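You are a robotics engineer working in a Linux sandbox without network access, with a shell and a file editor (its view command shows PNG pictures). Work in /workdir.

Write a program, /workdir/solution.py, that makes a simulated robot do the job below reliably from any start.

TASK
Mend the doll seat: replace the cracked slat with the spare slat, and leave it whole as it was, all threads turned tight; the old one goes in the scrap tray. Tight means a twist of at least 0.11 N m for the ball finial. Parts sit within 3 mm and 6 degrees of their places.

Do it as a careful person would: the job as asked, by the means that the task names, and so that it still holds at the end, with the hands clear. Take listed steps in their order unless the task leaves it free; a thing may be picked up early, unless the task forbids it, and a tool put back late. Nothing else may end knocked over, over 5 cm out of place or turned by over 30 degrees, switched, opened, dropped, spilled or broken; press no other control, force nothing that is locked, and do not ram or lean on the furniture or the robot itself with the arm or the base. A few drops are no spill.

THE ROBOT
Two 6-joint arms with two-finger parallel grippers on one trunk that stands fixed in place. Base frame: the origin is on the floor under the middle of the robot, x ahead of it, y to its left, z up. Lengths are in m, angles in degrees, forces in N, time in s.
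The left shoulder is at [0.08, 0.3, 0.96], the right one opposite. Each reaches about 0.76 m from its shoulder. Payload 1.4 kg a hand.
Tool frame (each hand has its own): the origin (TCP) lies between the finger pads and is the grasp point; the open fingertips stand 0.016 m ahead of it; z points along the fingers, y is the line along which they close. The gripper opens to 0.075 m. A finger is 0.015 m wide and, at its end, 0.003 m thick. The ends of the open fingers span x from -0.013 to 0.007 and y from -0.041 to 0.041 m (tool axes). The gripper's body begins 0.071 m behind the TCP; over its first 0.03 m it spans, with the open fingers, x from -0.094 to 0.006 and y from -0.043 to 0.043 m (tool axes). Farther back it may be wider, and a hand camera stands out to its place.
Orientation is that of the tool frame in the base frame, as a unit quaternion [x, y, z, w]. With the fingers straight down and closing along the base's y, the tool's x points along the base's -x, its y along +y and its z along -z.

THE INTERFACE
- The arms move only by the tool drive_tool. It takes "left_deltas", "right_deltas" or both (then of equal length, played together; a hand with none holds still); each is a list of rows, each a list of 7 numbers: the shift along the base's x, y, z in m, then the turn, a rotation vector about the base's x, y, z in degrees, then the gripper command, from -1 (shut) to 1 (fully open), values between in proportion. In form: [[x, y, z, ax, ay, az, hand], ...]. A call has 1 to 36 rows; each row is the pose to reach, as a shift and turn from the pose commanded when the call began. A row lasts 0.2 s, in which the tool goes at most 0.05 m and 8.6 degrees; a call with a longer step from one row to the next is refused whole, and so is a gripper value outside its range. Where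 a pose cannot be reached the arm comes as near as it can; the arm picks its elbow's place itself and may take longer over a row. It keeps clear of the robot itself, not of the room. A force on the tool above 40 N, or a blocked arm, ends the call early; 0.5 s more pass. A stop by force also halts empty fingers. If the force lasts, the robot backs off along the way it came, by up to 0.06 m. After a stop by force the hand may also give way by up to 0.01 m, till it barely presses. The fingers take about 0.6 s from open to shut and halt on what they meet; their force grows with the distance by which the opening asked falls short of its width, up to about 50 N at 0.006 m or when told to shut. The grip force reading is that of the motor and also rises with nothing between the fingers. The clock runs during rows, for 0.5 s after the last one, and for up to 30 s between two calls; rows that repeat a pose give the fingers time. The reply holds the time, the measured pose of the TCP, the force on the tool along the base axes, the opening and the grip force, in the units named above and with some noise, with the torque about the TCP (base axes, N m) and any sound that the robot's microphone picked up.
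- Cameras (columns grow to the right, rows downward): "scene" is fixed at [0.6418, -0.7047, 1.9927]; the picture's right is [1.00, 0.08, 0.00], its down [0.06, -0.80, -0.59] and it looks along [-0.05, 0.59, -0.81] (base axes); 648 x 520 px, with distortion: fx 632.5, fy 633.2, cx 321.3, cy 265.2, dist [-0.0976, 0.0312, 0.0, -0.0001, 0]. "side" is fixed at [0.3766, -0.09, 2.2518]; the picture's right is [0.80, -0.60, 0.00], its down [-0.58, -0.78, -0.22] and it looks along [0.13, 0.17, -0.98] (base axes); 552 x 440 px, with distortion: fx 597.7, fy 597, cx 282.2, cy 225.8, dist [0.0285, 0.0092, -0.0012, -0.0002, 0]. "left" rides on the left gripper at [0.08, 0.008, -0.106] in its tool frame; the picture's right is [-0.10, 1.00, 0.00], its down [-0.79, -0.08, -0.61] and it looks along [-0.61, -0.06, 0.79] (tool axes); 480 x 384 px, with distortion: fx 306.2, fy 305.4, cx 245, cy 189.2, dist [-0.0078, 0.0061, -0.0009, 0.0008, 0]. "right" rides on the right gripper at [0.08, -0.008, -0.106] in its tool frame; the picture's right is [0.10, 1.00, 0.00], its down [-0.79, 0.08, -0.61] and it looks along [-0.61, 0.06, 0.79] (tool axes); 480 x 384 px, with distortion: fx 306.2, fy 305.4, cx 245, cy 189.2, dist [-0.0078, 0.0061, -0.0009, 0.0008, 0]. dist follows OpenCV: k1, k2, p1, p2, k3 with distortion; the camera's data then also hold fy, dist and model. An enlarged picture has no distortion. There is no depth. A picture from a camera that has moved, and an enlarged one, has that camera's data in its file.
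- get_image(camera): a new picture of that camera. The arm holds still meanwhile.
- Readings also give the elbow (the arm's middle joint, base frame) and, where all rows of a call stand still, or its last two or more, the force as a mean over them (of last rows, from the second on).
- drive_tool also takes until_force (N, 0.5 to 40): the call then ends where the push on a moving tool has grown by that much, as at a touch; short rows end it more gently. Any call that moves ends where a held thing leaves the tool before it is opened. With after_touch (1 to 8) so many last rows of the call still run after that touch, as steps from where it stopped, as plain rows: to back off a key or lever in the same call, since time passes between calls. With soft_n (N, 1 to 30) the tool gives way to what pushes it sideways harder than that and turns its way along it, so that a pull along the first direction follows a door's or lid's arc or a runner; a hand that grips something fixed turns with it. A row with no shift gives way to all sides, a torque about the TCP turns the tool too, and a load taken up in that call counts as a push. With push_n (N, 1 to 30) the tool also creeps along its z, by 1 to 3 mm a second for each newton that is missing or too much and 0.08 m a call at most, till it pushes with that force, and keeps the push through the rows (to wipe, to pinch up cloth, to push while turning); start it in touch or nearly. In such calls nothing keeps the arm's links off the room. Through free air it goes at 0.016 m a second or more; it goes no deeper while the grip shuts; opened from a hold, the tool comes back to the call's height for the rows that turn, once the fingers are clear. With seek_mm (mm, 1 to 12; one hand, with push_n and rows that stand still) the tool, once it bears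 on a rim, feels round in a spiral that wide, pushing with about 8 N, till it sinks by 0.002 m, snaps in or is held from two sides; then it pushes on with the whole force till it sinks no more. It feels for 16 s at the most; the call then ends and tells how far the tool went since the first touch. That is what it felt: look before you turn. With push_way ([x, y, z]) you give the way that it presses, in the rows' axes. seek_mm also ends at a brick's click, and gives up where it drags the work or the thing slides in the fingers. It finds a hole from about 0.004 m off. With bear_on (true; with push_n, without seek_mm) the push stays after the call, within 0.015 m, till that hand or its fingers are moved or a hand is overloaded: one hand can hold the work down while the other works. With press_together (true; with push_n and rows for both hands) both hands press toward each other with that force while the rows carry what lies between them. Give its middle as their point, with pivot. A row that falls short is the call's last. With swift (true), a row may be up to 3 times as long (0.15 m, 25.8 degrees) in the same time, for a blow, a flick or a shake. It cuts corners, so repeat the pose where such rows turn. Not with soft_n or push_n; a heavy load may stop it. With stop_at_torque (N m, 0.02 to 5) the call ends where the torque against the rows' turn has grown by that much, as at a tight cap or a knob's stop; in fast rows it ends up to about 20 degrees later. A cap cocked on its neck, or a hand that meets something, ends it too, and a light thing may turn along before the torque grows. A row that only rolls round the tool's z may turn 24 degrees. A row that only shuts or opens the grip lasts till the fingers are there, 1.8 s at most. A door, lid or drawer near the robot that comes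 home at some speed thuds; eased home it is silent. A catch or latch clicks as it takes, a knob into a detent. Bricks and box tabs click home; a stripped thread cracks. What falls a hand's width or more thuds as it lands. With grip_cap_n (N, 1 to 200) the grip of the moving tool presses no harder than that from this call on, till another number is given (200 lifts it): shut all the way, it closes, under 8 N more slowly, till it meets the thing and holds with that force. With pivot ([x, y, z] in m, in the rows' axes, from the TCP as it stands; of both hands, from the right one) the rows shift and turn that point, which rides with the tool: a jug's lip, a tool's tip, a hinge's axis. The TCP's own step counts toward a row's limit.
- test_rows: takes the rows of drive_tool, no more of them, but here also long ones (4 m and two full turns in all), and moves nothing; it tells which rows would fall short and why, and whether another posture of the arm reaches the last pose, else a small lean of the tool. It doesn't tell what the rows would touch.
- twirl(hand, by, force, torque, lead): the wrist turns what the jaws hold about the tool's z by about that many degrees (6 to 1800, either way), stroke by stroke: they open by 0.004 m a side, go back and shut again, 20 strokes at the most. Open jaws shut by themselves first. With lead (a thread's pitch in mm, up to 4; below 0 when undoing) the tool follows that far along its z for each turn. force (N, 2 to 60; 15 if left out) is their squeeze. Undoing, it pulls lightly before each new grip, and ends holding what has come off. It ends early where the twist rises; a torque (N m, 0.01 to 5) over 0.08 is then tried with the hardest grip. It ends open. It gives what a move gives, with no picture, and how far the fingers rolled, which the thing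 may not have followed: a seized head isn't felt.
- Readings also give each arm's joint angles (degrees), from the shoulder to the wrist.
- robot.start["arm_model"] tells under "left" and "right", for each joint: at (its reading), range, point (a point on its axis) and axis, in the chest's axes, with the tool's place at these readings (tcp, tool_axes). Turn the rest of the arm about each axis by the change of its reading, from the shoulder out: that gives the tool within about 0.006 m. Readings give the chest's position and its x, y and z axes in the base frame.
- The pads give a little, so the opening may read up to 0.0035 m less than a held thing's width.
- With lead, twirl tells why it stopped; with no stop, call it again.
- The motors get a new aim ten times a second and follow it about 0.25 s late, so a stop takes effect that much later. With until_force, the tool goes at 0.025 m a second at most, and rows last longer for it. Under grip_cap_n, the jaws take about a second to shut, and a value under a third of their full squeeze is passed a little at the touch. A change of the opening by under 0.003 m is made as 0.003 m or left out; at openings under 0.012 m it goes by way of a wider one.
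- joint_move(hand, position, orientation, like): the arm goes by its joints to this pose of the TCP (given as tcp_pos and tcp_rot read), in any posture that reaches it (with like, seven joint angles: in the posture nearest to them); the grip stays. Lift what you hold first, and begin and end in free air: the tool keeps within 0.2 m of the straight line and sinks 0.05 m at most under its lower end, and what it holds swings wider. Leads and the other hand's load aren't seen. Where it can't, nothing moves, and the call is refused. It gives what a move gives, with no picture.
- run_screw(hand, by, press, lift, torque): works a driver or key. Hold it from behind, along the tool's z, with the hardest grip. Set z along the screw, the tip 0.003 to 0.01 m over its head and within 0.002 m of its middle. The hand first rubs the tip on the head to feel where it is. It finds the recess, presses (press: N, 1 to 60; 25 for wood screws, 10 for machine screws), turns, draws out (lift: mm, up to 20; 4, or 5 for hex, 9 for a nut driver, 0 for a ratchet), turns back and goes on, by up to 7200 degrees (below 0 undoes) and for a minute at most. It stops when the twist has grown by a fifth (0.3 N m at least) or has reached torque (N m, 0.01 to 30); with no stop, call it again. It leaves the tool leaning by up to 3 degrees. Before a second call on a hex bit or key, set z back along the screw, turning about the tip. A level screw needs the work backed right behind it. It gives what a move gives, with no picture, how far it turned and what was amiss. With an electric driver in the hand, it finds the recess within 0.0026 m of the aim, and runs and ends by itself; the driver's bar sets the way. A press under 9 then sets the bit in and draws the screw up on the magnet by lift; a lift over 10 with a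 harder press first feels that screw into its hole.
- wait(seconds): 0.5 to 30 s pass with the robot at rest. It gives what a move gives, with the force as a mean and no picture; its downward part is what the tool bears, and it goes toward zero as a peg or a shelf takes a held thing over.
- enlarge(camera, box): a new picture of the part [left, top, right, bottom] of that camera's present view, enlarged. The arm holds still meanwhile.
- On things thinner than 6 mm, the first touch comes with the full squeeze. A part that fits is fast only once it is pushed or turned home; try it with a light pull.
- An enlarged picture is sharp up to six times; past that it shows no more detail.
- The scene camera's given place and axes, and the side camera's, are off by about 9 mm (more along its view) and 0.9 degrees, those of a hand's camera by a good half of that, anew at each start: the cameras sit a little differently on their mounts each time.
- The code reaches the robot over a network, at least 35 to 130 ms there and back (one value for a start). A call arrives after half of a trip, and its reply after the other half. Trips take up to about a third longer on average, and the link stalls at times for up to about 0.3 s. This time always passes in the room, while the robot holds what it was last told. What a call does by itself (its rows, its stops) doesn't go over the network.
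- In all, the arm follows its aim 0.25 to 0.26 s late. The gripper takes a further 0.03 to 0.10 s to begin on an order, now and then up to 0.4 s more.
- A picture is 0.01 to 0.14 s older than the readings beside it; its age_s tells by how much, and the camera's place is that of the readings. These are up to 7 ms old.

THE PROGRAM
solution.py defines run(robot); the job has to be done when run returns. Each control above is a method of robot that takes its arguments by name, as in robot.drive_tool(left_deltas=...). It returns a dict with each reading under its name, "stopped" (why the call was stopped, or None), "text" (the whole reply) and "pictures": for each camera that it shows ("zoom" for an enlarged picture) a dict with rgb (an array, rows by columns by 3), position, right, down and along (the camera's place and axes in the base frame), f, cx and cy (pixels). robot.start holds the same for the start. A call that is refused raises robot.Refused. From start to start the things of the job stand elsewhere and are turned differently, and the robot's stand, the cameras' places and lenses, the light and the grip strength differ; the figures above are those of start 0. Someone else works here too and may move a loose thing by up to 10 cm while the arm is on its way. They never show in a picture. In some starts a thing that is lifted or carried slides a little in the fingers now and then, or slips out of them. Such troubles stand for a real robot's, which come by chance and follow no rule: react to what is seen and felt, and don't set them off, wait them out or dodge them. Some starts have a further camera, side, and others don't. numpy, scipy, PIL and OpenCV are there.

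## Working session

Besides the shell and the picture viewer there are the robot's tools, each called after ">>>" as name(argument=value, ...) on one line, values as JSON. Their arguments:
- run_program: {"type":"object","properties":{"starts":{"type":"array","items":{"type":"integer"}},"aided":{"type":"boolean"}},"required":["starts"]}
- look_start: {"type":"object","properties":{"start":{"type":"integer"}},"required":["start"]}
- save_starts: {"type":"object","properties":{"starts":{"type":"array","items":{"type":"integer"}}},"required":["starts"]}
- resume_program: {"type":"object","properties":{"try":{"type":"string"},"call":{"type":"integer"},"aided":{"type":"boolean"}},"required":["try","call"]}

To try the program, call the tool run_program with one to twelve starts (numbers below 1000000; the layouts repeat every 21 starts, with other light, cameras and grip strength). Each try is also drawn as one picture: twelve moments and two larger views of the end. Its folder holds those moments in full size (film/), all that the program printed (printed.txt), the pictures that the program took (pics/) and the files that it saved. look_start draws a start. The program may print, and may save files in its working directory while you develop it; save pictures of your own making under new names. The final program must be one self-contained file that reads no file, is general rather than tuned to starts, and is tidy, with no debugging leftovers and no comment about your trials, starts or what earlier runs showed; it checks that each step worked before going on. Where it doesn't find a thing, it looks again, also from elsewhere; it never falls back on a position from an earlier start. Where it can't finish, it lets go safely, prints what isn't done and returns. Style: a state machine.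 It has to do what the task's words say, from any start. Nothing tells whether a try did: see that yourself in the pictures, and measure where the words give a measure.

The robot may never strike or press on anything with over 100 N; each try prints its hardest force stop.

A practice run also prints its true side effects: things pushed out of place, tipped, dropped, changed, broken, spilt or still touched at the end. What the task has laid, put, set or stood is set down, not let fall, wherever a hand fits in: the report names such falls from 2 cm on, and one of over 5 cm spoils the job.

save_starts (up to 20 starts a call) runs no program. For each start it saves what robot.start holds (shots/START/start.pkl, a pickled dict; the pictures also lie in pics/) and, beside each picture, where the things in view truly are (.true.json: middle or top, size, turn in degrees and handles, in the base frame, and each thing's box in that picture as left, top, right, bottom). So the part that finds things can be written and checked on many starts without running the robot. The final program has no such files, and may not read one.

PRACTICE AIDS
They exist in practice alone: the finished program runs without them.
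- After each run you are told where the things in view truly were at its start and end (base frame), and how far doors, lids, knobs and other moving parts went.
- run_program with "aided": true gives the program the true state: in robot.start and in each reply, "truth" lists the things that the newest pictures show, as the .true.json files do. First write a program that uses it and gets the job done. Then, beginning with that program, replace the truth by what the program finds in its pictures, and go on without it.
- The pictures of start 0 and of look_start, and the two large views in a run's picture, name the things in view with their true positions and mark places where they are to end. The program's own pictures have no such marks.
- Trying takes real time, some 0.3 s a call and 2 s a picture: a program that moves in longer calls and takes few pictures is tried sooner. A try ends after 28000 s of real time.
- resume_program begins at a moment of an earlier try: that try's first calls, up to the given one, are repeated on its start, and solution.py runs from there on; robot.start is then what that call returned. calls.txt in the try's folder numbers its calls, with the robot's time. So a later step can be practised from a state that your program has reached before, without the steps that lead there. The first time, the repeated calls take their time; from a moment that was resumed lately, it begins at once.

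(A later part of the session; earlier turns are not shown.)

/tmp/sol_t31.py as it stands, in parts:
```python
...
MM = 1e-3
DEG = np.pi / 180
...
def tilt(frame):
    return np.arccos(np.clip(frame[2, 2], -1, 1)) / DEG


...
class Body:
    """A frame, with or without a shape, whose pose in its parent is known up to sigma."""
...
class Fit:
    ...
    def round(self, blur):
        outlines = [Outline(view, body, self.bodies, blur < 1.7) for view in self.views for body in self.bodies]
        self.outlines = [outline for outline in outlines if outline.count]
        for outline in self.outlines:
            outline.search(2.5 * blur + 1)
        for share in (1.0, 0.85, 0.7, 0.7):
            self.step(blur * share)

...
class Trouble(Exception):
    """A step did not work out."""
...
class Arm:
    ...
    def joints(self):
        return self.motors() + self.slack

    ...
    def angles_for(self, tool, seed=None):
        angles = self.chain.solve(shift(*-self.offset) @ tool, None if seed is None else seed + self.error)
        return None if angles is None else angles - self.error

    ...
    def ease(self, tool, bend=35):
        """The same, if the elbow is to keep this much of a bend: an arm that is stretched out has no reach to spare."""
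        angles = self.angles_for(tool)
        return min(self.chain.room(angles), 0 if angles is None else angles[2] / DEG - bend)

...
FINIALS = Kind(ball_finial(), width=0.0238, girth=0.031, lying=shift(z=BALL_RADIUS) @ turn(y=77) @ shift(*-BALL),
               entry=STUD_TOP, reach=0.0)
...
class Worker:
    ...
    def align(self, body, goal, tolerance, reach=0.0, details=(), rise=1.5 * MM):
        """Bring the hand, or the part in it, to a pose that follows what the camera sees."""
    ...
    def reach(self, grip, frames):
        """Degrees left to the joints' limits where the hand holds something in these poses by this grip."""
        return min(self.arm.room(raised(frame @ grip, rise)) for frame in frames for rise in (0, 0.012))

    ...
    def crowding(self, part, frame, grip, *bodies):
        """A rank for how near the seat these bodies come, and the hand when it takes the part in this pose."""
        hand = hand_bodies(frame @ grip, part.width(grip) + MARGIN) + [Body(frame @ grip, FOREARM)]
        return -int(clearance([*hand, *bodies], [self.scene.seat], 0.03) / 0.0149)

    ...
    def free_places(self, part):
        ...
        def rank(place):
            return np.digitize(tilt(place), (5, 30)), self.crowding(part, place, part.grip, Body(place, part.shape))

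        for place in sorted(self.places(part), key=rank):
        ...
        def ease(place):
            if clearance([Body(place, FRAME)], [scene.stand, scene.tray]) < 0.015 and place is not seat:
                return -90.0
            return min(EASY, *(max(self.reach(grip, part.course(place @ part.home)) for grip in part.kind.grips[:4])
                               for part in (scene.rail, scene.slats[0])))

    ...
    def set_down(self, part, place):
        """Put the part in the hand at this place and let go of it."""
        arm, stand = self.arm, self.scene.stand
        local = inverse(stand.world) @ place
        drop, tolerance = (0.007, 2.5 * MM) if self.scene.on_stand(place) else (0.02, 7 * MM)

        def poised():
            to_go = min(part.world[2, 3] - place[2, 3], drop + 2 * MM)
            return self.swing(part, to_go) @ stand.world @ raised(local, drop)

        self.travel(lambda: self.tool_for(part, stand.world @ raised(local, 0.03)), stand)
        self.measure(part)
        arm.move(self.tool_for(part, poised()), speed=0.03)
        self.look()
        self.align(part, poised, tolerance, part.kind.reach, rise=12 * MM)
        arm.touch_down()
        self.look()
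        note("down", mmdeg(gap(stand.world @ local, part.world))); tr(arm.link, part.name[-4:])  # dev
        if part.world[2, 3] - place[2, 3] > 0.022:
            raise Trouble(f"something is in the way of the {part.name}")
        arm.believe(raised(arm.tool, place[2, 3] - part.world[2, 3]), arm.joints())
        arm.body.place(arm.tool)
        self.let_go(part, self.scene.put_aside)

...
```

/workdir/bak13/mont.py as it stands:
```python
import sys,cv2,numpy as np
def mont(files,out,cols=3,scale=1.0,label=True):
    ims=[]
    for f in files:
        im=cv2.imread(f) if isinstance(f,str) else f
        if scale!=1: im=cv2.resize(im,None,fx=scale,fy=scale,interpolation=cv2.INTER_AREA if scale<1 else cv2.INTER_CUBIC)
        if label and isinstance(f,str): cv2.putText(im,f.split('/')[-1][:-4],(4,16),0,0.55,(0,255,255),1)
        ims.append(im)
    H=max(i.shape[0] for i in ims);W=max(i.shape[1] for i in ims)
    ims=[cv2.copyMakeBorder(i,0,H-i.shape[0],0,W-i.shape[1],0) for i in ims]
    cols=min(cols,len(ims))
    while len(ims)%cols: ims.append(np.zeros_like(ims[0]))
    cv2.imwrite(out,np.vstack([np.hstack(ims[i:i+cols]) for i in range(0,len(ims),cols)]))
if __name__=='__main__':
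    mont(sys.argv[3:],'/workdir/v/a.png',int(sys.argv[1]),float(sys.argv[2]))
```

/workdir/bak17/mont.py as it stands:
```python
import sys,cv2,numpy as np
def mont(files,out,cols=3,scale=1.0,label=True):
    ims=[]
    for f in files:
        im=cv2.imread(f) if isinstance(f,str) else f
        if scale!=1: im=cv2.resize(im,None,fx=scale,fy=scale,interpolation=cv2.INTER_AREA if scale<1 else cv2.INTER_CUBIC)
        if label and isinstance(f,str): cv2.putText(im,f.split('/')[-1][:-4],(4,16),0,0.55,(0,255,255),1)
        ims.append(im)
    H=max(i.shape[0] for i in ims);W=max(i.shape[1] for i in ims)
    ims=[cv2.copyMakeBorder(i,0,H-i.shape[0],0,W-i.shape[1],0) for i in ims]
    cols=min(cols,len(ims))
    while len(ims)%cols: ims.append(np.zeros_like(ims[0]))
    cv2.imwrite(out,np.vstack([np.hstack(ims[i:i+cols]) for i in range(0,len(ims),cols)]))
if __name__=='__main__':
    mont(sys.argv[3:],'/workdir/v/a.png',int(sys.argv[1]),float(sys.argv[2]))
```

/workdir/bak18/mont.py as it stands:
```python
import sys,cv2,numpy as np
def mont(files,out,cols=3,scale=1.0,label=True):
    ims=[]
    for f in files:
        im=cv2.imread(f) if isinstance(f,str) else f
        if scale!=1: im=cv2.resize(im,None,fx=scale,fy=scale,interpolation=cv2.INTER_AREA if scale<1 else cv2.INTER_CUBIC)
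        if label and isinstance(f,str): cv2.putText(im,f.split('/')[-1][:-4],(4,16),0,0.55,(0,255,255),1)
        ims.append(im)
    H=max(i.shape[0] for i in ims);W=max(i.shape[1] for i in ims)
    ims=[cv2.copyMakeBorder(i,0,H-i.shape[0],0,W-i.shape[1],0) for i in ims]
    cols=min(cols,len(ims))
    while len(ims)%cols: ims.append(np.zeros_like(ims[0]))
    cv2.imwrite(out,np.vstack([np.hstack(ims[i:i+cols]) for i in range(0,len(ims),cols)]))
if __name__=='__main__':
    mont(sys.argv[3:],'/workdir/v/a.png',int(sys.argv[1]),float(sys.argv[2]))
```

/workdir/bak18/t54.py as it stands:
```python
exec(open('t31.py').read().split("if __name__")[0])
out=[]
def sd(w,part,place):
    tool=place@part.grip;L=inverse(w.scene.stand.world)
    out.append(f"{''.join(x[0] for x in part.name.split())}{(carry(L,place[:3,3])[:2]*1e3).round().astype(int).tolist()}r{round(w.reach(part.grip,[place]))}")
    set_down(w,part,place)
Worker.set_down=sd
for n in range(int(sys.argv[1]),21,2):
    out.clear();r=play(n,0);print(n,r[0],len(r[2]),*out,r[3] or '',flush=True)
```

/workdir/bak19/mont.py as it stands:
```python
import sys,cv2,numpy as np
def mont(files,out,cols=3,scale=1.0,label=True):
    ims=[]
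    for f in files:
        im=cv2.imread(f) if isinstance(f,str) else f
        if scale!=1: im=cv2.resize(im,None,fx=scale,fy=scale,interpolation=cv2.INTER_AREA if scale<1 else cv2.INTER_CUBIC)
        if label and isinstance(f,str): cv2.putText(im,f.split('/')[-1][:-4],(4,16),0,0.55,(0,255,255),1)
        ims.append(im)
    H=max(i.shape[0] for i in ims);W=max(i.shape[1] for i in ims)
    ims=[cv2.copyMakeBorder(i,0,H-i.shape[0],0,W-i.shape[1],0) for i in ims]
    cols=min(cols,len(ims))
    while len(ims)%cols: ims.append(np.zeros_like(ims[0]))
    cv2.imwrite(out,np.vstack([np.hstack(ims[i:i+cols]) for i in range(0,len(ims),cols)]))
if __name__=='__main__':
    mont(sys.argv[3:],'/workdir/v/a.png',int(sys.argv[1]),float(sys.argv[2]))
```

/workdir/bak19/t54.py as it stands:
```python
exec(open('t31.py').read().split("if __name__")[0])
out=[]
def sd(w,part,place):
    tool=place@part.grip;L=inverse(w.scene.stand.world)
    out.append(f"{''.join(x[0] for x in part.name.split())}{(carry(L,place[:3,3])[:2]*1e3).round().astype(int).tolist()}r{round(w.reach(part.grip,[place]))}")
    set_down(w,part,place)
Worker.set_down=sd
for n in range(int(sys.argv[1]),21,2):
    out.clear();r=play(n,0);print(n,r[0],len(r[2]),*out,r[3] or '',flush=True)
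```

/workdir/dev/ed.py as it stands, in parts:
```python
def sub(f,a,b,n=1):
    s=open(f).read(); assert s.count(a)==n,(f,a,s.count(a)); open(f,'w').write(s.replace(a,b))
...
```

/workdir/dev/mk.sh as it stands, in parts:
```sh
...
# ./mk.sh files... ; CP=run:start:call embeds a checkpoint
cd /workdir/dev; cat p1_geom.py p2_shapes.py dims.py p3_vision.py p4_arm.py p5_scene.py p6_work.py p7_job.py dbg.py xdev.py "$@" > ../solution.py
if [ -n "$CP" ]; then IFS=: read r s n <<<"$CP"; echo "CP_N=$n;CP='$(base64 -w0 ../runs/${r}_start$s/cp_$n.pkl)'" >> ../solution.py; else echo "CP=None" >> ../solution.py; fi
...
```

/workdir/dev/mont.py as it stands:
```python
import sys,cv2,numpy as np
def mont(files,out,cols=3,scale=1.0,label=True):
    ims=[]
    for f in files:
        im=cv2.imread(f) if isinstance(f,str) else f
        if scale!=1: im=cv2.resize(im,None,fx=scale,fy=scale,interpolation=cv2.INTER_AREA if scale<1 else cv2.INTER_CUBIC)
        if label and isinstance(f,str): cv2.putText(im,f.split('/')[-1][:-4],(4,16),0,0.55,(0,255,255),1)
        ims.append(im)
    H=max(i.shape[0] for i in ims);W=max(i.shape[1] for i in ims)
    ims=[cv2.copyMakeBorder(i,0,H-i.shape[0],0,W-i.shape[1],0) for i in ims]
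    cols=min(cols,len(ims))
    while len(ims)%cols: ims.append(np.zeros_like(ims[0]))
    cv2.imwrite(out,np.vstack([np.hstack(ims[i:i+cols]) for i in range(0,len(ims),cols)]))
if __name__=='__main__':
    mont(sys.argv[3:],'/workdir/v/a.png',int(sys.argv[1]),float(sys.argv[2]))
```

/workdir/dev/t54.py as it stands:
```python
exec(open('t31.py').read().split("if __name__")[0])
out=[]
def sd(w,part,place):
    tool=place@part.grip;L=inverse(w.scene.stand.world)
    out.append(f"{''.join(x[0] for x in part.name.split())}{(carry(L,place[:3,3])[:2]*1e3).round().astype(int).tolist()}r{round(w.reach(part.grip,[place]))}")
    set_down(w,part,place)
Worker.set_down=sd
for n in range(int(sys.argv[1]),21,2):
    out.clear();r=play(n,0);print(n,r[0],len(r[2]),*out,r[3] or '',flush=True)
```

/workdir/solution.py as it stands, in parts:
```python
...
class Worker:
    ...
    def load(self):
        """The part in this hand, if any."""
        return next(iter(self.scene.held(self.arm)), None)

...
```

```bash
cd /workdir/dev; python3 - <<'E'
from ed import *
sub('p6_work.py','''            return np.digitize(tilt(place), (5, 30)), self.crowding(part, place, part.grip, Body(place, part.shape))
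''','''            crowding = self.crowding(part, place, part.grip, Body(place, part.shape))
            return np.digitize(tilt(place), (5, 30)), crowding, self.arm.ease(place @ part.grip, 52) < 0
''')
sub('p6_work.py','''        self.align(part, poised, tolerance, part.kind.reach, rise=12 * MM)
''','''        self.align(part, poised, tolerance, part.kind.reach, rise=12 * MM)
        if arm.joints()[2] < 28 * DEG:
            raise Trouble(f"the {arm.side} arm is too stretched to feel the table")
''')
sub('t54.py','r{round(w.reach(part.grip,[place]))}','r{round(w.reach(part.grip,[place]))}b{round(w.arm.angles_for(tool)[2]/DEG)}')
E
cat p1_geom.py p2_shapes.py dims.py p3_vision.py p4_arm.py p5_scene.py p6_work.py p7_job.py dbg.py xdev.py e26.py > /tmp/sol_t31.py; echo "CP=None" >> /tmp/sol_t31.py; head -5 t31.py | cut -c1-200
timeout 200 python3 t54.py 0 > /tmp/o1 2>&1 & timeout 200 python3 t54.py 1 > /tmp/o2 2>&1; wait; cat /tmp/o1 /tmp/o2 | cut -c1-220
```

```text
import sys,pickle,time
exec(open('/tmp/sol_t31.py').read())
def note(*a): pass
def log(*a): pass
from ortho import things,get
Traceback (most recent call last):
  File "/workdir/dev/t54.py", line 9, in <module>
    out.clear();r=play(n,0);print(n,r[0],len(r[2]),*out,r[3] or '',flush=True)
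                  ~~~~^^^^^
  File "<string>", line 46, in play
  File "<string>", line 2696, in scrap
TypeError: tray() takes 2 positional arguments but 3 were given
Traceback (most recent call last):
  File "/workdir/dev/t54.py", line 9, in <module>
    out.clear();r=play(n,0);print(n,r[0],len(r[2]),*out,r[3] or '',flush=True)
                  ~~~~^^^^^
  File "<string>", line 46, in play
  File "<string>", line 2696, in scrap
TypeError: tray() takes 2 positional arguments but 3 were given
```

```bash
cd /workdir/dev; sed -i -E 's/def tray\(([a-z]+),([a-z]+)\)/def tray(\1,\2,choice=0)/' t31.py
timeout 240 python3 t54.py 0 > /tmp/o1 2>&1 & timeout 240 python3 t54.py 1 > /tmp/o2 2>&1; wait; cat /tmp/o1 /tmp/o2 | cut -c1-220
```

```text
0 True 29 rf[-20, 310]r32b62 lf[40, 310]r71b97 tr[40, 245]r34b91 ts[40, 200]r35b105 ms[40, 160]r36b117 ss[0, 127]r39b125 
2 True 27 rf[180, 190]r30b60 lf[180, 250]r64b86 tr[40, 245]r28b53 ts[40, 200]r33b76 ms[40, 160]r33b92 
4 True 29 rf[180, 190]r39b76 lf[40, 310]r62b113 tr[40, 245]r50b108 ts[40, 200]r53b121 ms[40, 160]r44b131 ss[0, 127]r49b117 
6 True 27 rf[180, 190]r28b55 lf[180, 250]r65b87 tr[40, 245]r26b58 ts[40, 200]r25b79 ms[40, 160]r25b94 
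8 True 29 rf[180, 190]r33b65 lf[180, 250]r41b62 tr[40, 245]r44b94 ts[40, 200]r46b108 ms[40, 160]r48b120 ss[0, 127]r56b118 
10 True 29 rf[180, 190]r34b67 lf[180, 250]r71b98 tr[40, 245]r35b85 ts[40, 200]r35b101 ms[40, 160]r36b113 ss[0, 127]r51b114 
12 True 27 rf[90, 60]r60b104 lf[180, 190]r66b90 tr[40, 200]r30b56 ts[40, 160]r35b75 ms[0, 127]r30b89 
14 True 27 rf[180, 190]r41b63 lf[180, 250]r61b78 tr[40, 245]r32b61 ts[40, 200]r36b82 ms[40, 160]r37b96 
16 True 29 rf[180, 190]r33b65 lf[40, 310]r70b105 tr[40, 245]r50b100 ts[40, 200]r53b114 ms[40, 160]r51b124 ss[0, 127]r56b119 
18 True 29 rf[180, 190]r37b74 lf[40, 310]r29b56 tr[40, 245]r47b104 ts[40, 200]r49b117 ms[40, 160]r48b127 ss[0, 127]r53b120 
20 True 27 rf[90, 60]r58b103 lf[180, 190]r61b78 tr[40, 200]r42b72 ts[40, 160]r46b86 ms[0, 127]r41b100 
1 True 29 rf[180, 190]r50b81 lf[40, 310]r62b113 tr[40, 245]r54b102 ts[40, 200]r57b115 ms[40, 160]r50b125 ss[0, 127]r54b121 
3 True 27 rf[90, 60]r48b100 lf[180, 190]r67b90 tr[40, 245]r44b78 ts[40, 200]r53b94 ms[40, 160]r59b106 
5 True 29 rf[180, 190]r35b70 lf[180, 250]r43b67 tr[40, 245]r41b95 ts[40, 200]r43b109 ms[40, 160]r45b120 ss[0, 127]r55b120 
7 True 29 rf[180, 190]r38b76 lf[180, 250]r64b111 tr[40, 245]r37b95 ts[40, 200]r38b109 ms[40, 160]r39b121 ss[0, 127]r51b117 
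9 True 29 rf[180, 190]r40b79 lf[40, 310]r58b117 tr[40, 245]r52b113 ts[40, 200]r50b125 ms[40, 160]r41b134 ss[0, 127]r49b118 
11 True 27 rf[180, 190]r34b67 lf[180, 250]r70b105 tr[40, 245]r33b83 ts[40, 200]r34b99 ms[40, 160]r35b112 
13 True 29 rf[180, 250]r27b53 lf[40, 310]r72b99 tr[40, 245]r40b94 ts[40, 200]r42b108 ms[40, 160]r43b119 ss[0, 127]r27b130 
15 True 27 rf[-90, 60]r47b128 lf[40, 310]r66b91 tr[40, 245]r43b77 ts[40, 200]r51b94 ms[40, 160]r53b106 
17 True 30 rf[90, 60]r51b124 lf[180, 250]r54b68 tr[40, 245]r30b63 ts[40, 200]r29b83 ms[40, 160]r30b97 ss[-20, 127]r39b105 
19 True 29 rf[90, 0]r32b143 lf[110, 310]r61b80 tr[40, 245]r23b67 ts[40, 200]r23b85 ms[40, 160]r22b99 ss[0, 127]r49b102 
```

```bash
cd /workdir/dev; python3 - <<'E'
from ed import *
sub('p6_work.py','''            return np.digitize(tilt(place), (5, 30)), crowding, self.arm.ease(place @ part.grip, 52) < 0
''','''            far_out = part.kind is not FINIALS and self.arm.ease(place @ part.grip, 52) < 0
            return np.digitize(tilt(place), (5, 30)), crowding, far_out
''')
E
python3 fin.py; python3 lint.py; cp final.py ../solution.py; mkdir -p ../bak21; cp p[1-7]_*.py dims.py final.py ../bak21/; diff ../bak20/final.py ../solution.py
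cat p1_geom.py p2_shapes.py dims.py p3_vision.py p4_arm.py p5_scene.py p6_work.py p7_job.py dbg.py xdev.py e26.py > /tmp/sol_t31.py; echo "CP=None" >> /tmp/sol_t31.py; timeout 60 python3 t54.py 20
```

```text
2714 lines
[]
unused globals []
unused attrs set()
unused locals guesses {'score'}
[]
1850c1850,1852
<             return np.digitize(tilt(place), (5, 30)), self.crowding(part, place, part.grip, Body(place, part.shape))
---
>             crowding = self.crowding(part, place, part.grip, Body(place, part.shape))
>             far_out = part.kind is not FINIALS and self.arm.ease(place @ part.grip, 52) < 0
>             return np.digitize(tilt(place), (5, 30)), crowding, far_out
2004a2007,2008
>         if arm.joints()[2] < 28 * DEG:
>             raise Trouble(f"the {arm.side} arm is too stretched to feel the table")
20 True 27 rf[90, 60]r58b103 lf[180, 190]r61b78 tr[40, 200]r42b72 ts[40, 160]r46b86 ms[0, 127]r41b100 
```

>>> run_program(starts=[125,132,133,134,135,136,137,138,139,140,141])

```text
start 125: the program ran to its end; ended at 2588 s after 1815 calls; force stops 0; side effects: none; picture: runs/089_start125/film.png
truly, at the start (base frame, m): doll seat frame middle [0.44, 0.114, 0.815], turned -101.0 degrees; spare slat middle [0.315, 0.363, 0.746], turned -49.0 degrees; back slat middle [0.498, 0.102, 0.835], turned -101.0 degrees; back slat middle [0.498, 0.102, 0.869], turned -101.0 degrees; top rail middle [0.498, 0.102, 0.903], turned -101.0 degrees; ball finial middle [0.512, 0.173, 0.916], turned -101.0 degrees; ball finial middle [0.484, 0.032, 0.916], turned -101.0 degrees; cracked slat middle [0.498, 0.102, 0.801], turned -101.0 degrees; scrap top [0.704, -0.069, 0.724], turned -26.0 degrees; slat stand middle [0.337, 0.383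, 0.73], turned -49.0 degrees; scrap tray middle [0.704, -0.069, 0.737], turned -26.0 degrees
truly, at the end (base frame, m): doll seat frame middle [0.447, 0.12, 0.815], turned -101.0 degrees; spare slat middle [0.504, 0.108, 0.801], turned -102.0 degrees; back slat middle [0.504, 0.108, 0.835], turned -101.0 degrees; back slat middle [0.504, 0.108, 0.869], turned -101.0 degrees; top rail middle [0.504, 0.107, 0.903], turned -101.0 degrees; ball finial middle [0.519, 0.179, 0.916], turned -63.0 degrees; ball finial middle [0.49, 0.038, 0.916], turned -69.0 degrees; cracked slat middle [0.708, -0.071, 0.728], turned 107.0 degrees; scrap top [0.703, -0.07, 0.724], turned -26.0 degrees; slat stand middle [0.338, 0.383, 0.73], turned -48.0 degrees
Done: the seat is mended.

start 132: the program ran to its end; ended at 2265 s after 1484 calls; force stops 0; side effects: none; picture: runs/089_start132/film.png
truly, at the start (base frame, m): doll seat frame middle [0.484, 0.177, 0.815], turned 4.0 degrees; spare slat middle [0.235, 0.44, 0.746], turned -61.0 degrees; back slat middle [0.48, 0.236, 0.835], turned 4.0 degrees; back slat middle [0.48, 0.236, 0.869], turned 4.0 degrees; top rail middle [0.48, 0.236, 0.903], turned 4.0 degrees; ball finial middle [0.408, 0.231, 0.916], turned 4.0 degrees; ball finial middle [0.552, 0.241, 0.916], turned 4.0 degrees; cracked slat middle [0.48, 0.236, 0.801], turned 4.0 degrees; scrap top [0.676, -0.037, 0.724], turned -77.0 degrees; slat stand middle [0.262, 0.455, 0.73], turned -61.0 degrees; scrap tray middle [0.676, -0.037, 0.737], turned -77.0 degrees
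truly, at the end (base frame, m): doll seat frame middle [0.481, 0.2, 0.815], turned 4.0 degrees; spare slat middle [0.477, 0.258, 0.801], turned 4.0 degrees; back slat middle [0.477, 0.258, 0.835], turned 4.0 degrees; back slat middle [0.477, 0.259, 0.869], turned 4.0 degrees; top rail middle [0.476, 0.258, 0.903], turned 4.0 degrees; ball finial middle [0.405, 0.254, 0.916], turned 95.0 degrees; ball finial middle [0.549, 0.263, 0.916], turned 61.0 degrees; cracked slat middle [0.692, -0.022, 0.728], turned -62.0 degrees; scrap top [0.676, -0.037, 0.724], turned -77.0 degrees; slat stand middle [0.262, 0.455, 0.73], turned -60.0 degrees
Done: the seat is mended.

start 133: the program ran to its end; ended at 2371 s after 1595 calls; force stops 0; side effects: none; picture: runs/089_start133/film.png
truly, at the start (base frame, m): doll seat frame middle [0.445, 0.078, 0.815], turned -17.0 degrees; spare slat middle [0.194, 0.344, 0.746], turned -53.0 degrees; back slat middle [0.463, 0.134, 0.835], turned -17.0 degrees; back slat middle [0.463, 0.134, 0.869], turned -17.0 degrees; top rail middle [0.463, 0.134, 0.903], turned -17.0 degrees; ball finial middle [0.394, 0.156, 0.916], turned -17.0 degrees; ball finial middle [0.532, 0.113, 0.916], turned -17.0 degrees; cracked slat middle [0.463, 0.134, 0.801], turned -17.0 degrees; scrap top [0.646, -0.096, 0.724], turned -84.0 degrees; slat stand middle [0.218, 0.362, 0.73], turned -53.0 degrees; scrap tray middle [0.646, -0.096, 0.737], turned -84.0 degrees
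truly, at the end (base frame, m): doll seat frame middle [0.454, 0.091, 0.815], turned -26.0 degrees; spare slat middle [0.48, 0.144, 0.801], turned -26.0 degrees; back slat middle [0.48, 0.144, 0.835], turned -26.0 degrees; back slat middle [0.48, 0.144, 0.869], turned -26.0 degrees; top rail middle [0.479, 0.144, 0.903], turned -26.0 degrees; ball finial middle [0.415, 0.175, 0.916], turned 81.0 degrees; ball finial middle [0.545, 0.113, 0.916], turned 26.0 degrees; cracked slat middle [0.654, -0.107, 0.728], turned 108.0 degrees; scrap top [0.644, -0.098, 0.724], turned -83.0 degrees; slat stand middle [0.219, 0.363, 0.73], turned -53.0 degrees; scrap tray middle [0.644, -0.098, 0.737], turned -83.0 degrees
Done: the seat is mended.

start 134: the program ran to its end; ended at 2661 s after 1643 calls; force stops 0; side effects: none; picture: runs/089_start134/film.png
truly, at the start (base frame, m): doll seat frame middle [0.371, 0.044, 0.815], turned -8.0 degrees; spare slat middle [0.217, 0.318, 0.746], turned -47.0 degrees; back slat middle [0.379, 0.103, 0.835], turned -8.0 degrees; back slat middle [0.379, 0.103, 0.869], turned -8.0 degrees; top rail middle [0.379, 0.103, 0.903], turned -8.0 degrees; ball finial middle [0.308, 0.113, 0.916], turned -8.0 degrees; ball finial middle [0.451, 0.092, 0.916], turned -8.0 degrees; cracked slat middle [0.379, 0.103, 0.801], turned -8.0 degrees; scrap top [0.601, -0.12, 0.724], turned -50.0 degrees; slat stand middle [0.239, 0.339, 0.73], turned -47.0 degrees; scrap tray middle [0.601, -0.12, 0.737], turned -50.0 degrees
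truly, at the end (base frame, m): doll seat frame middle [0.379, 0.046, 0.815], turned -9.0 degrees; spare slat middle [0.389, 0.104, 0.801], turned -9.0 degrees; back slat middle [0.389, 0.104, 0.835], turned -9.0 degrees; back slat middle [0.389, 0.105, 0.869], turned -9.0 degrees; top rail middle [0.388, 0.104, 0.903], turned -9.0 degrees; ball finial middle [0.317, 0.116, 0.916], turned 90.0 degrees; ball finial middle [0.459, 0.093, 0.916], turned 1.0 degrees; cracked slat middle [0.602, -0.127, 0.741], turned -73.0 degrees; scrap top [0.599, -0.121, 0.724], turned -50.0 degrees; slat stand middle [0.24, 0.339, 0.73], turned -47.0 degrees; scrap tray middle [0.599, -0.121, 0.737], turned -50.0 degrees
fetch: the left finial is not to be seen
Done: the seat is mended.

start 135: the program ran to its end; ended at 2354 s after 1475 calls; force stops 0; side effects: none; picture: runs/089_start135/film.png
truly, at the start (base frame, m): doll seat frame middle [0.404, 0.051, 0.815], turned -10.0 degrees; spare slat middle [0.196, 0.278, 0.746], turned -32.0 degrees; back slat middle [0.414, 0.109, 0.835], turned -10.0 degrees; back slat middle [0.414, 0.109, 0.869], turned -10.0 degrees; top rail middle [0.414, 0.109, 0.903], turned -10.0 degrees; ball finial middle [0.343, 0.121, 0.916], turned -10.0 degrees; ball finial middle [0.485, 0.096, 0.916], turned -10.0 degrees; cracked slat middle [0.414, 0.109, 0.801], turned -10.0 degrees; scrap top [0.622, -0.154, 0.724], turned -61.0 degrees; slat stand middle [0.212, 0.304, 0.73], turned -32.0 degrees; scrap tray middle [0.622, -0.154, 0.737], turned -61.0 degrees
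truly, at the end (base frame, m): 
Done: the seat is mended.

start 136: the program ran to its end; ended at 2407 s after 1630 calls; force stops 0; side effects: none; picture: runs/089_start136/film.png
truly, at the start (base frame, m): doll seat frame middle [0.393, 0.081, 0.815], turned -80.0 degrees; spare slat middle [0.201, 0.386, 0.746], turned -48.0 degrees; back slat middle [0.451, 0.091, 0.835], turned -80.0 degrees; back slat middle [0.451, 0.091, 0.869], turned -80.0 degrees; top rail middle [0.451, 0.091, 0.903], turned -80.0 degrees; ball finial middle [0.438, 0.162, 0.916], turned -80.0 degrees; ball finial middle [0.464, 0.021, 0.916], turned -80.0 degrees; cracked slat middle [0.451, 0.091, 0.801], turned -80.0 degrees; scrap top [0.671, -0.062, 0.724], turned -37.0 degrees; slat stand middle [0.224, 0.406, 0.73], turned -48.0 degrees; scrap tray middle [0.671, -0.062, 0.737], turned -37.0 degrees
truly, at the end (base frame, m): doll seat frame middle [0.398, 0.085, 0.815], turned -79.0 degrees; spare slat middle [0.456, 0.095, 0.801], turned -80.0 degrees; back slat middle [0.455, 0.095, 0.835], turned -80.0 degrees; back slat middle [0.456, 0.095, 0.869], turned -79.0 degrees; top rail middle [0.456, 0.095, 0.903], turned -79.0 degrees; ball finial middle [0.443, 0.166, 0.916], turned -10.0 degrees; ball finial middle [0.469, 0.025, 0.916], turned -84.0 degrees; cracked slat middle [0.676, -0.053, 0.728], turned -66.0 degrees; scrap top [0.677, -0.058, 0.724], turned -38.0 degrees; slat stand middle [0.224, 0.407, 0.73], turned -47.0 degrees
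Done: the seat is mended.

start 137: the program ran to its end; ended at 2569 s after 1547 calls; force stops 0; side effects: none; picture: runs/089_start137/film.png
truly, at the start (base frame, m): doll seat frame middle [0.436, 0.141, 0.815], turned -60.0 degrees; spare slat middle [0.209, 0.38, 0.746], turned -54.0 degrees; back slat middle [0.487, 0.171, 0.835], turned -60.0 degrees; back slat middle [0.487, 0.171, 0.869], turned -60.0 degrees; top rail middle [0.487, 0.171, 0.903], turned -60.0 degrees; ball finial middle [0.451, 0.233, 0.916], turned -60.0 degrees; ball finial middle [0.524, 0.109, 0.916], turned -60.0 degrees; cracked slat middle [0.487, 0.171, 0.801], turned -60.0 degrees; scrap top [0.664, -0.035, 0.724], turned -7.0 degrees; slat stand middle [0.233, 0.398, 0.73], turned -54.0 degrees; scrap tray middle [0.664, -0.035, 0.737], turned -7.0 degrees
truly, at the end (base frame, m): doll seat frame middle [0.43, 0.142, 0.815], turned -64.0 degrees; spare slat middle [0.483, 0.168, 0.801], turned -64.0 degrees; back slat middle [0.483, 0.167, 0.835], turned -64.0 degrees; back slat middle [0.483, 0.167, 0.869], turned -64.0 degrees; top rail middle [0.482, 0.168, 0.903], turned -64.0 degrees; ball finial middle [0.451, 0.233, 0.916], turned 40.0 degrees; ball finial middle [0.515, 0.104, 0.916], turned 53.0 degrees; cracked slat middle [0.676, -0.029, 0.728], turned 115.0 degrees; scrap top [0.666, -0.034, 0.724], turned -7.0 degrees; slat stand middle [0.234, 0.398, 0.73], turned -54.0 degrees
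fetch: the left finial is not to be seen
Done: the seat is mended.

start 138: the program ran to its end; ended at 2262 s after 1499 calls; force stops 0; side effects: none; picture: runs/089_start138/film.png
truly, at the start (base frame, m): doll seat frame middle [0.456, 0.121, 0.815], turned -70.0 degrees; spare slat middle [0.311, 0.411, 0.746], turned -58.0 degrees; back slat middle [0.512, 0.141, 0.835], turned -70.0 degrees; back slat middle [0.512, 0.141, 0.869], turned -70.0 degrees; top rail middle [0.512, 0.141, 0.903], turned -70.0 degrees; ball finial middle [0.487, 0.209, 0.916], turned -70.0 degrees; ball finial middle [0.537, 0.073, 0.916], turned -70.0 degrees; cracked slat middle [0.512, 0.141, 0.801], turned -70.0 degrees; scrap top [0.715, 0.013, 0.724], turned -45.0 degrees; slat stand middle [0.336, 0.427, 0.73], turned -58.0 degrees
truly, at the end (base frame, m): doll seat frame middle [0.46, 0.113, 0.815], turned -60.0 degrees; spare slat middle [0.511, 0.142, 0.801], turned -60.0 degrees; back slat middle [0.511, 0.142, 0.835], turned -60.0 degrees; back slat middle [0.51, 0.142, 0.869], turned -60.0 degrees; top rail middle [0.51, 0.142, 0.903], turned -60.0 degrees; ball finial middle [0.474, 0.205, 0.916], turned 29.0 degrees; ball finial middle [0.547, 0.08, 0.916], turned -41.0 degrees; cracked slat middle [0.702, -0.005, 0.728], turned 104.0 degrees; scrap top [0.701, 0.007, 0.724], turned -44.0 degrees; slat stand middle [0.336, 0.427, 0.73], turned -58.0 degrees; glue bottle middle [0.351, 0.945, 1.106], turned -45.0 degrees
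Done: the seat is mended.

start 139: the program ran to its end; ended at 2286 s after 1384 calls; force stops 0; side effects: none; picture: runs/089_start139/film.png
truly, at the start (base frame, m): doll seat frame middle [0.411, 0.13, 0.815], turned -63.0 degrees; spare slat middle [0.21, 0.308, 0.746], turned -60.0 degrees; back slat middle [0.464, 0.157, 0.835], turned -63.0 degrees; back slat middle [0.464, 0.157, 0.869], turned -63.0 degrees; top rail middle [0.464, 0.157, 0.903], turned -63.0 degrees; ball finial middle [0.431, 0.221, 0.916], turned -63.0 degrees; ball finial middle [0.497, 0.094, 0.916], turned -63.0 degrees; cracked slat middle [0.464, 0.157, 0.801], turned -63.0 degrees; scrap top [0.632, -0.151, 0.724], turned -40.0 degrees; slat stand middle [0.236, 0.323, 0.73], turned -60.0 degrees; scrap tray middle [0.632, -0.151, 0.737], turned -40.0 degrees
truly, at the end (base frame, m): doll seat frame middle [0.418, 0.139, 0.815], turned -61.0 degrees; spare slat middle [0.47, 0.167, 0.801], turned -61.0 degrees; back slat middle [0.47, 0.166, 0.835], turned -61.0 degrees; back slat middle [0.47, 0.166, 0.869], turned -61.0 degrees; top rail middle [0.47, 0.168, 0.903], turned -61.0 degrees; ball finial middle [0.435, 0.23, 0.916], turned 31.0 degrees; ball finial middle [0.505, 0.104, 0.916], turned -28.0 degrees; cracked slat middle [0.636, -0.14, 0.741], turned -79.0 degrees; scrap top [0.63, -0.151, 0.724], turned -41.0 degrees; glue bottle middle [0.28, 0.803, 1.106], turned -45.0 degrees; slat stand middle [0.237, 0.324, 0.73], turned -59.0 degrees; scrap tray middle [0.63, -0.151, 0.737], turned -41.0 degrees
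Done: the seat is mended.

start 140: the program ran to its end; ended at 2575 s after 1786 calls; force stops 0; side effects: none; picture: runs/089_start140/film.png
truly, at the start (base frame, m): doll seat frame middle [0.436, 0.119, 0.815], turned -87.0 degrees; spare slat middle [0.27, 0.366, 0.746], turned -61.0 degrees; back slat middle [0.495, 0.122, 0.835], turned -87.0 degrees; back slat middle [0.495, 0.122, 0.869], turned -87.0 degrees; top rail middle [0.495, 0.122, 0.903], turned -87.0 degrees; ball finial middle [0.492, 0.194, 0.916], turned -87.0 degrees; ball finial middle [0.498, 0.05, 0.916], turned -87.0 degrees; cracked slat middle [0.495, 0.122, 0.801], turned -87.0 degrees; scrap top [0.691, -0.104, 0.724], turned -23.0 degrees; slat stand middle [0.296, 0.381, 0.73], turned -61.0 degrees; scrap tray middle [0.691, -0.104, 0.737], turned -23.0 degrees
truly, at the end (base frame, m): doll seat frame middle [0.441, 0.12, 0.815], turned -87.0 degrees; spare slat middle [0.5, 0.123, 0.801], turned -87.0 degrees; back slat middle [0.5, 0.122, 0.835], turned -87.0 degrees; back slat middle [0.5, 0.122, 0.869], turned -87.0 degrees; top rail middle [0.5, 0.124, 0.903], turned -87.0 degrees; ball finial middle [0.497, 0.195, 0.916], turned -11.0 degrees; ball finial middle [0.504, 0.051, 0.916], turned -51.0 degrees; cracked slat middle [0.718, -0.121, 0.728], turned 108.0 degrees; scrap top [0.698, -0.103, 0.724], turned -24.0 degrees; slat stand middle [0.297, 0.381, 0.73], turned -61.0 degrees
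fit: the left finial does not go on its stud
Done: the seat is mended.

start 141: the program ran to its end; ended at 2395 s after 1608 calls; force stops 0; side effects: none; picture: runs/089_start141/film.png
truly, at the start (base frame, m): doll seat frame middle [0.485, 0.122, 0.815], turned -7.0 degrees; spare slat middle [0.275, 0.286, 0.746], turned -52.0 degrees; back slat middle [0.493, 0.18, 0.835], turned -7.0 degrees; back slat middle [0.493, 0.18, 0.869], turned -7.0 degrees; top rail middle [0.493, 0.18, 0.903], turned -7.0 degrees; ball finial middle [0.421, 0.189, 0.916], turned -7.0 degrees; ball finial middle [0.564, 0.171, 0.916], turned -7.0 degrees; cracked slat middle [0.493, 0.18, 0.801], turned -7.0 degrees; scrap top [0.76, -0.163, 0.724], turned -45.0 degrees; slat stand middle [0.298, 0.304, 0.73], turned -52.0 degrees; scrap tray middle [0.76, -0.163, 0.737], turned -45.0 degrees
truly, at the end (base frame, m): doll seat frame middle [0.488, 0.145, 0.815], turned -16.0 degrees; spare slat middle [0.505, 0.202, 0.801], turned -16.0 degrees; back slat middle [0.505, 0.202, 0.835], turned -16.0 degrees; back slat middle [0.505, 0.203, 0.869], turned -16.0 degrees; top rail middle [0.504, 0.202, 0.903], turned -16.0 degrees; ball finial middle [0.436, 0.222, 0.916], turned 68.0 degrees; ball finial middle [0.574, 0.182, 0.916], turned -29.0 degrees; cracked slat middle [0.787, -0.174, 0.728], turned 99.0 degrees; scrap top [0.759, -0.163, 0.724], turned -45.0 degrees; slat stand middle [0.299, 0.305, 0.73], turned -52.0 degrees
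fetch: the left hand does not get where it should
Done: the seat is mended.
```

```bash
cd /workdir/dev; python3 - <<'E'
import glob,json,cv2,sys
from mont import mont
ims=[]
def pics(d): return sorted((f for f in glob.glob(d+'/pics/*.png') if not f.split('/')[-1].startswith('000')),key=lambda f:int(f.split('/')[-1].split('_')[0]))
d='/workdir/runs/089_start135';P=pics(d)
ims+=[cv2.resize(cv2.imread(f),(480,384)) for f in P[-2:]]
f=cv2.imread(d+'/film.png');ims.append(cv2.resize(f[600:1000,70:570],(480,384),interpolation=cv2.INTER_CUBIC))
for s in (134,137):
    P=[f for f in pics(f'/workdir/runs/089_start{s}') if 'left' in f];J=[json.load(open(f[:-3]+'json'))['position'] for f in P]
    groups=[]
    for i,p in enumerate(J):
        if p[2]<.9:
            if groups and groups[-1][-1]==i-1: groups[-1].append(i)
            else: groups.append([i])
    print(s,[(g[0],len(g),round(J[g[0]][0],2),round(J[g[0]][1],2)) for g in groups])
    lost=[g for g in groups if len(g)==1]
    k=lost[-1][0] if lost else groups[-2][0]-14
    ims+=[cv2.imread(P[i]) for i in (groups[1][-1],k-1,k)]
mont(ims,'/workdir/v/b.png',3)
E
cmp ../solution.py ../runs/089_start135/solution.py && echo "solution.py is the file that ran"; grep -n "^import\|^from" ../solution.py; grep -nE "[^_]open\(|pickle|truth|imwrite|# dev|TODO" ../solution.py; grep -n "print(" ../solution.py; grep -niE "(#|\"\"\").*(start [0-9]|earlier run|tried|debug)" ../solution.py
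```

```text
134 [(37, 5, 0.43, 0.33), (74, 5, 0.44, 0.37), (87, 5, 0.36, 0.57), (99, 5, 0.33, 0.53), (113, 6, 0.31, 0.51), (121, 2, 0.26, 0.13), (129, 6, 0.19, 0.35), (138, 3, 0.32, 0.46), (142, 5, 0.26, 0.52), (159, 2, 0.25, 0.13), (165, 5, 0.31, 0.51), (185, 5, 0.34, 0.54), (204, 6, 0.37, 0.57), (227, 1, 0.45, 0.36), (240, 3, 0.5, 0.41), (244, 5, 0.46, 0.24), (252, 3, 0.56, 0.35), (256, 18, 0.44, 0.36), (275, 7, 0.45, 0.42), (283, 8, 0.49, 0.25), (294, 5, 0.34, 0.47), (300, 5, 0.22, 0.47), (308, 3, 0.53, 0.34), (312, 5, 0.45, 0.37), (345, 7, 0.43, 0.33)]
137 [(37, 5, 0.39, 0.36), (78, 5, 0.39, 0.37), (90, 5, 0.4, 0.62), (102, 5, 0.37, 0.58), (116, 5, 0.34, 0.56), (124, 3, 0.44, 0.28), (133, 6, 0.2, 0.42), (140, 5, 0.33, 0.51), (146, 5, 0.29, 0.58), (164, 2, 0.44, 0.28), (170, 5, 0.33, 0.56), (195, 5, 0.36, 0.59), (216, 7, 0.4, 0.61), (239, 1, 0.39, 0.37), (252, 3, 0.43, 0.5), (256, 5, 0.47, 0.59), (262, 7, 0.35, 0.53), (270, 6, 0.29, 0.47), (280, 1, 0.34, 0.38), (283, 6, 0.23, 0.28), (323, 7, 0.39, 0.36)]
solution.py is the file that ran
18:from collections import Counter, namedtuple
19:from dataclasses import dataclass
20:from functools import partial
21:from itertools import dropwhile, islice, product
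23:import cv2
24:import numpy as np
25:from scipy.ndimage import median_filter
26:from scipy.optimize import least_squares
27:from scipy.spatial import ConvexHull
28:from scipy.spatial.transform import Rotation
821:            print(trouble)
2411:        print("Not done: " + "; ".join(left_over) if left_over else "Done: the seat is mended.")
2423:            print(f"{state.__name__}: {trouble}")
```

View /workdir/v/b.png

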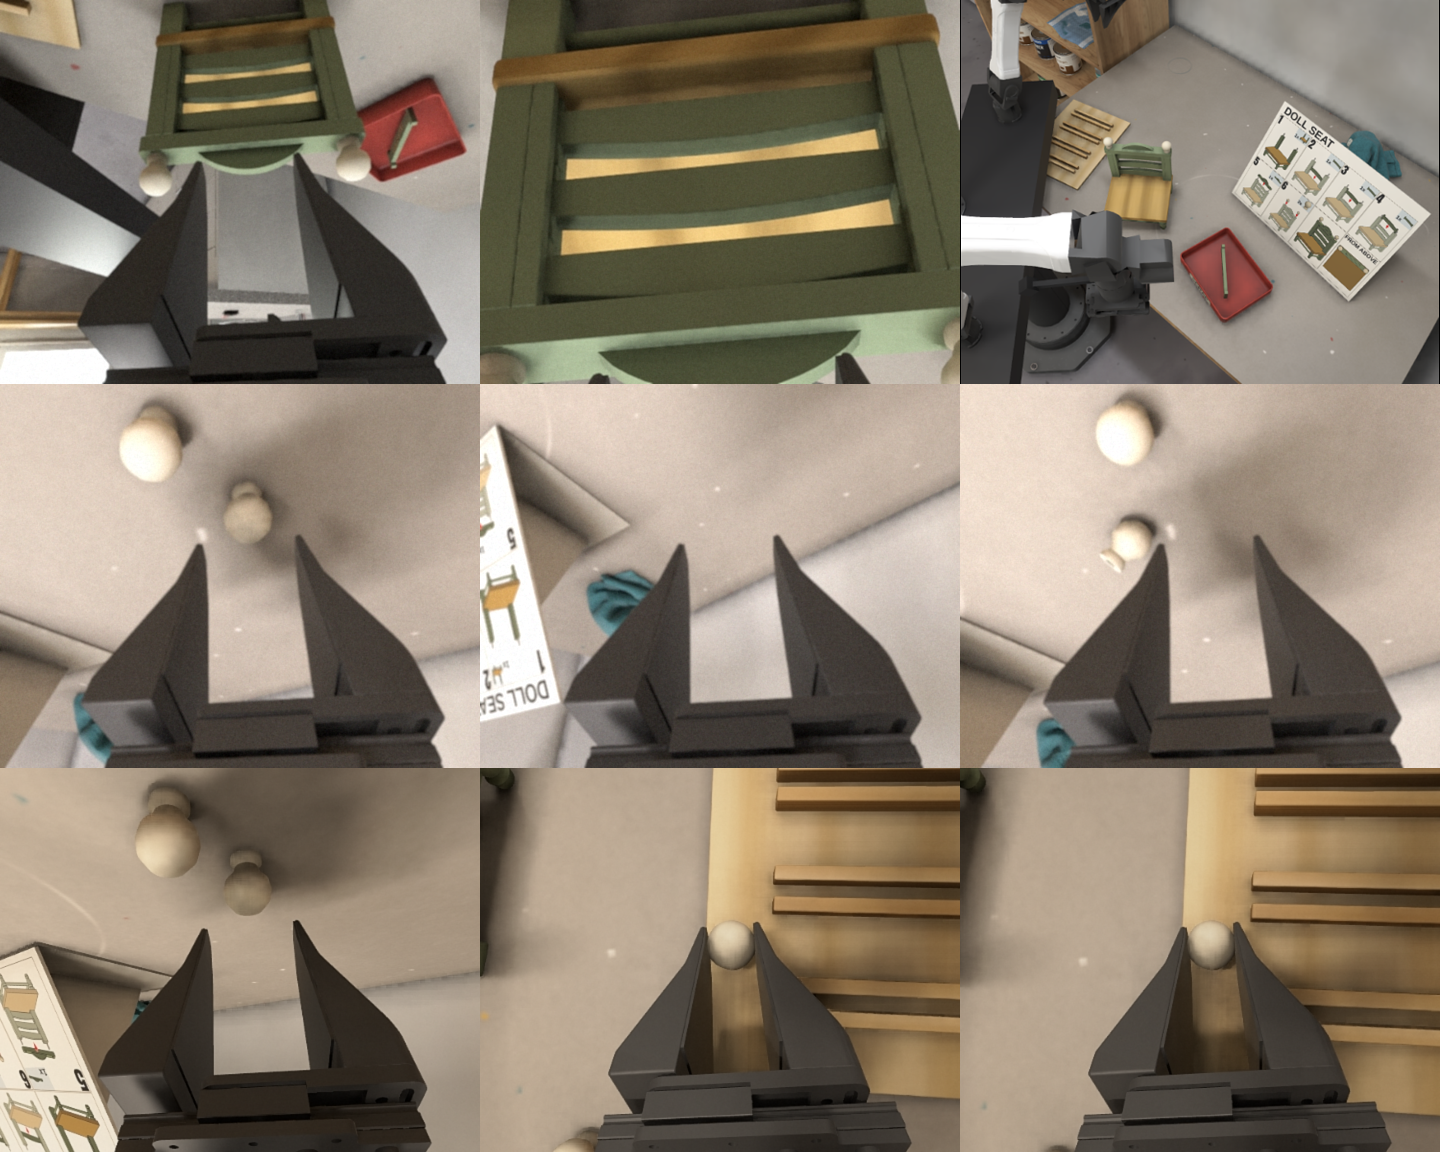

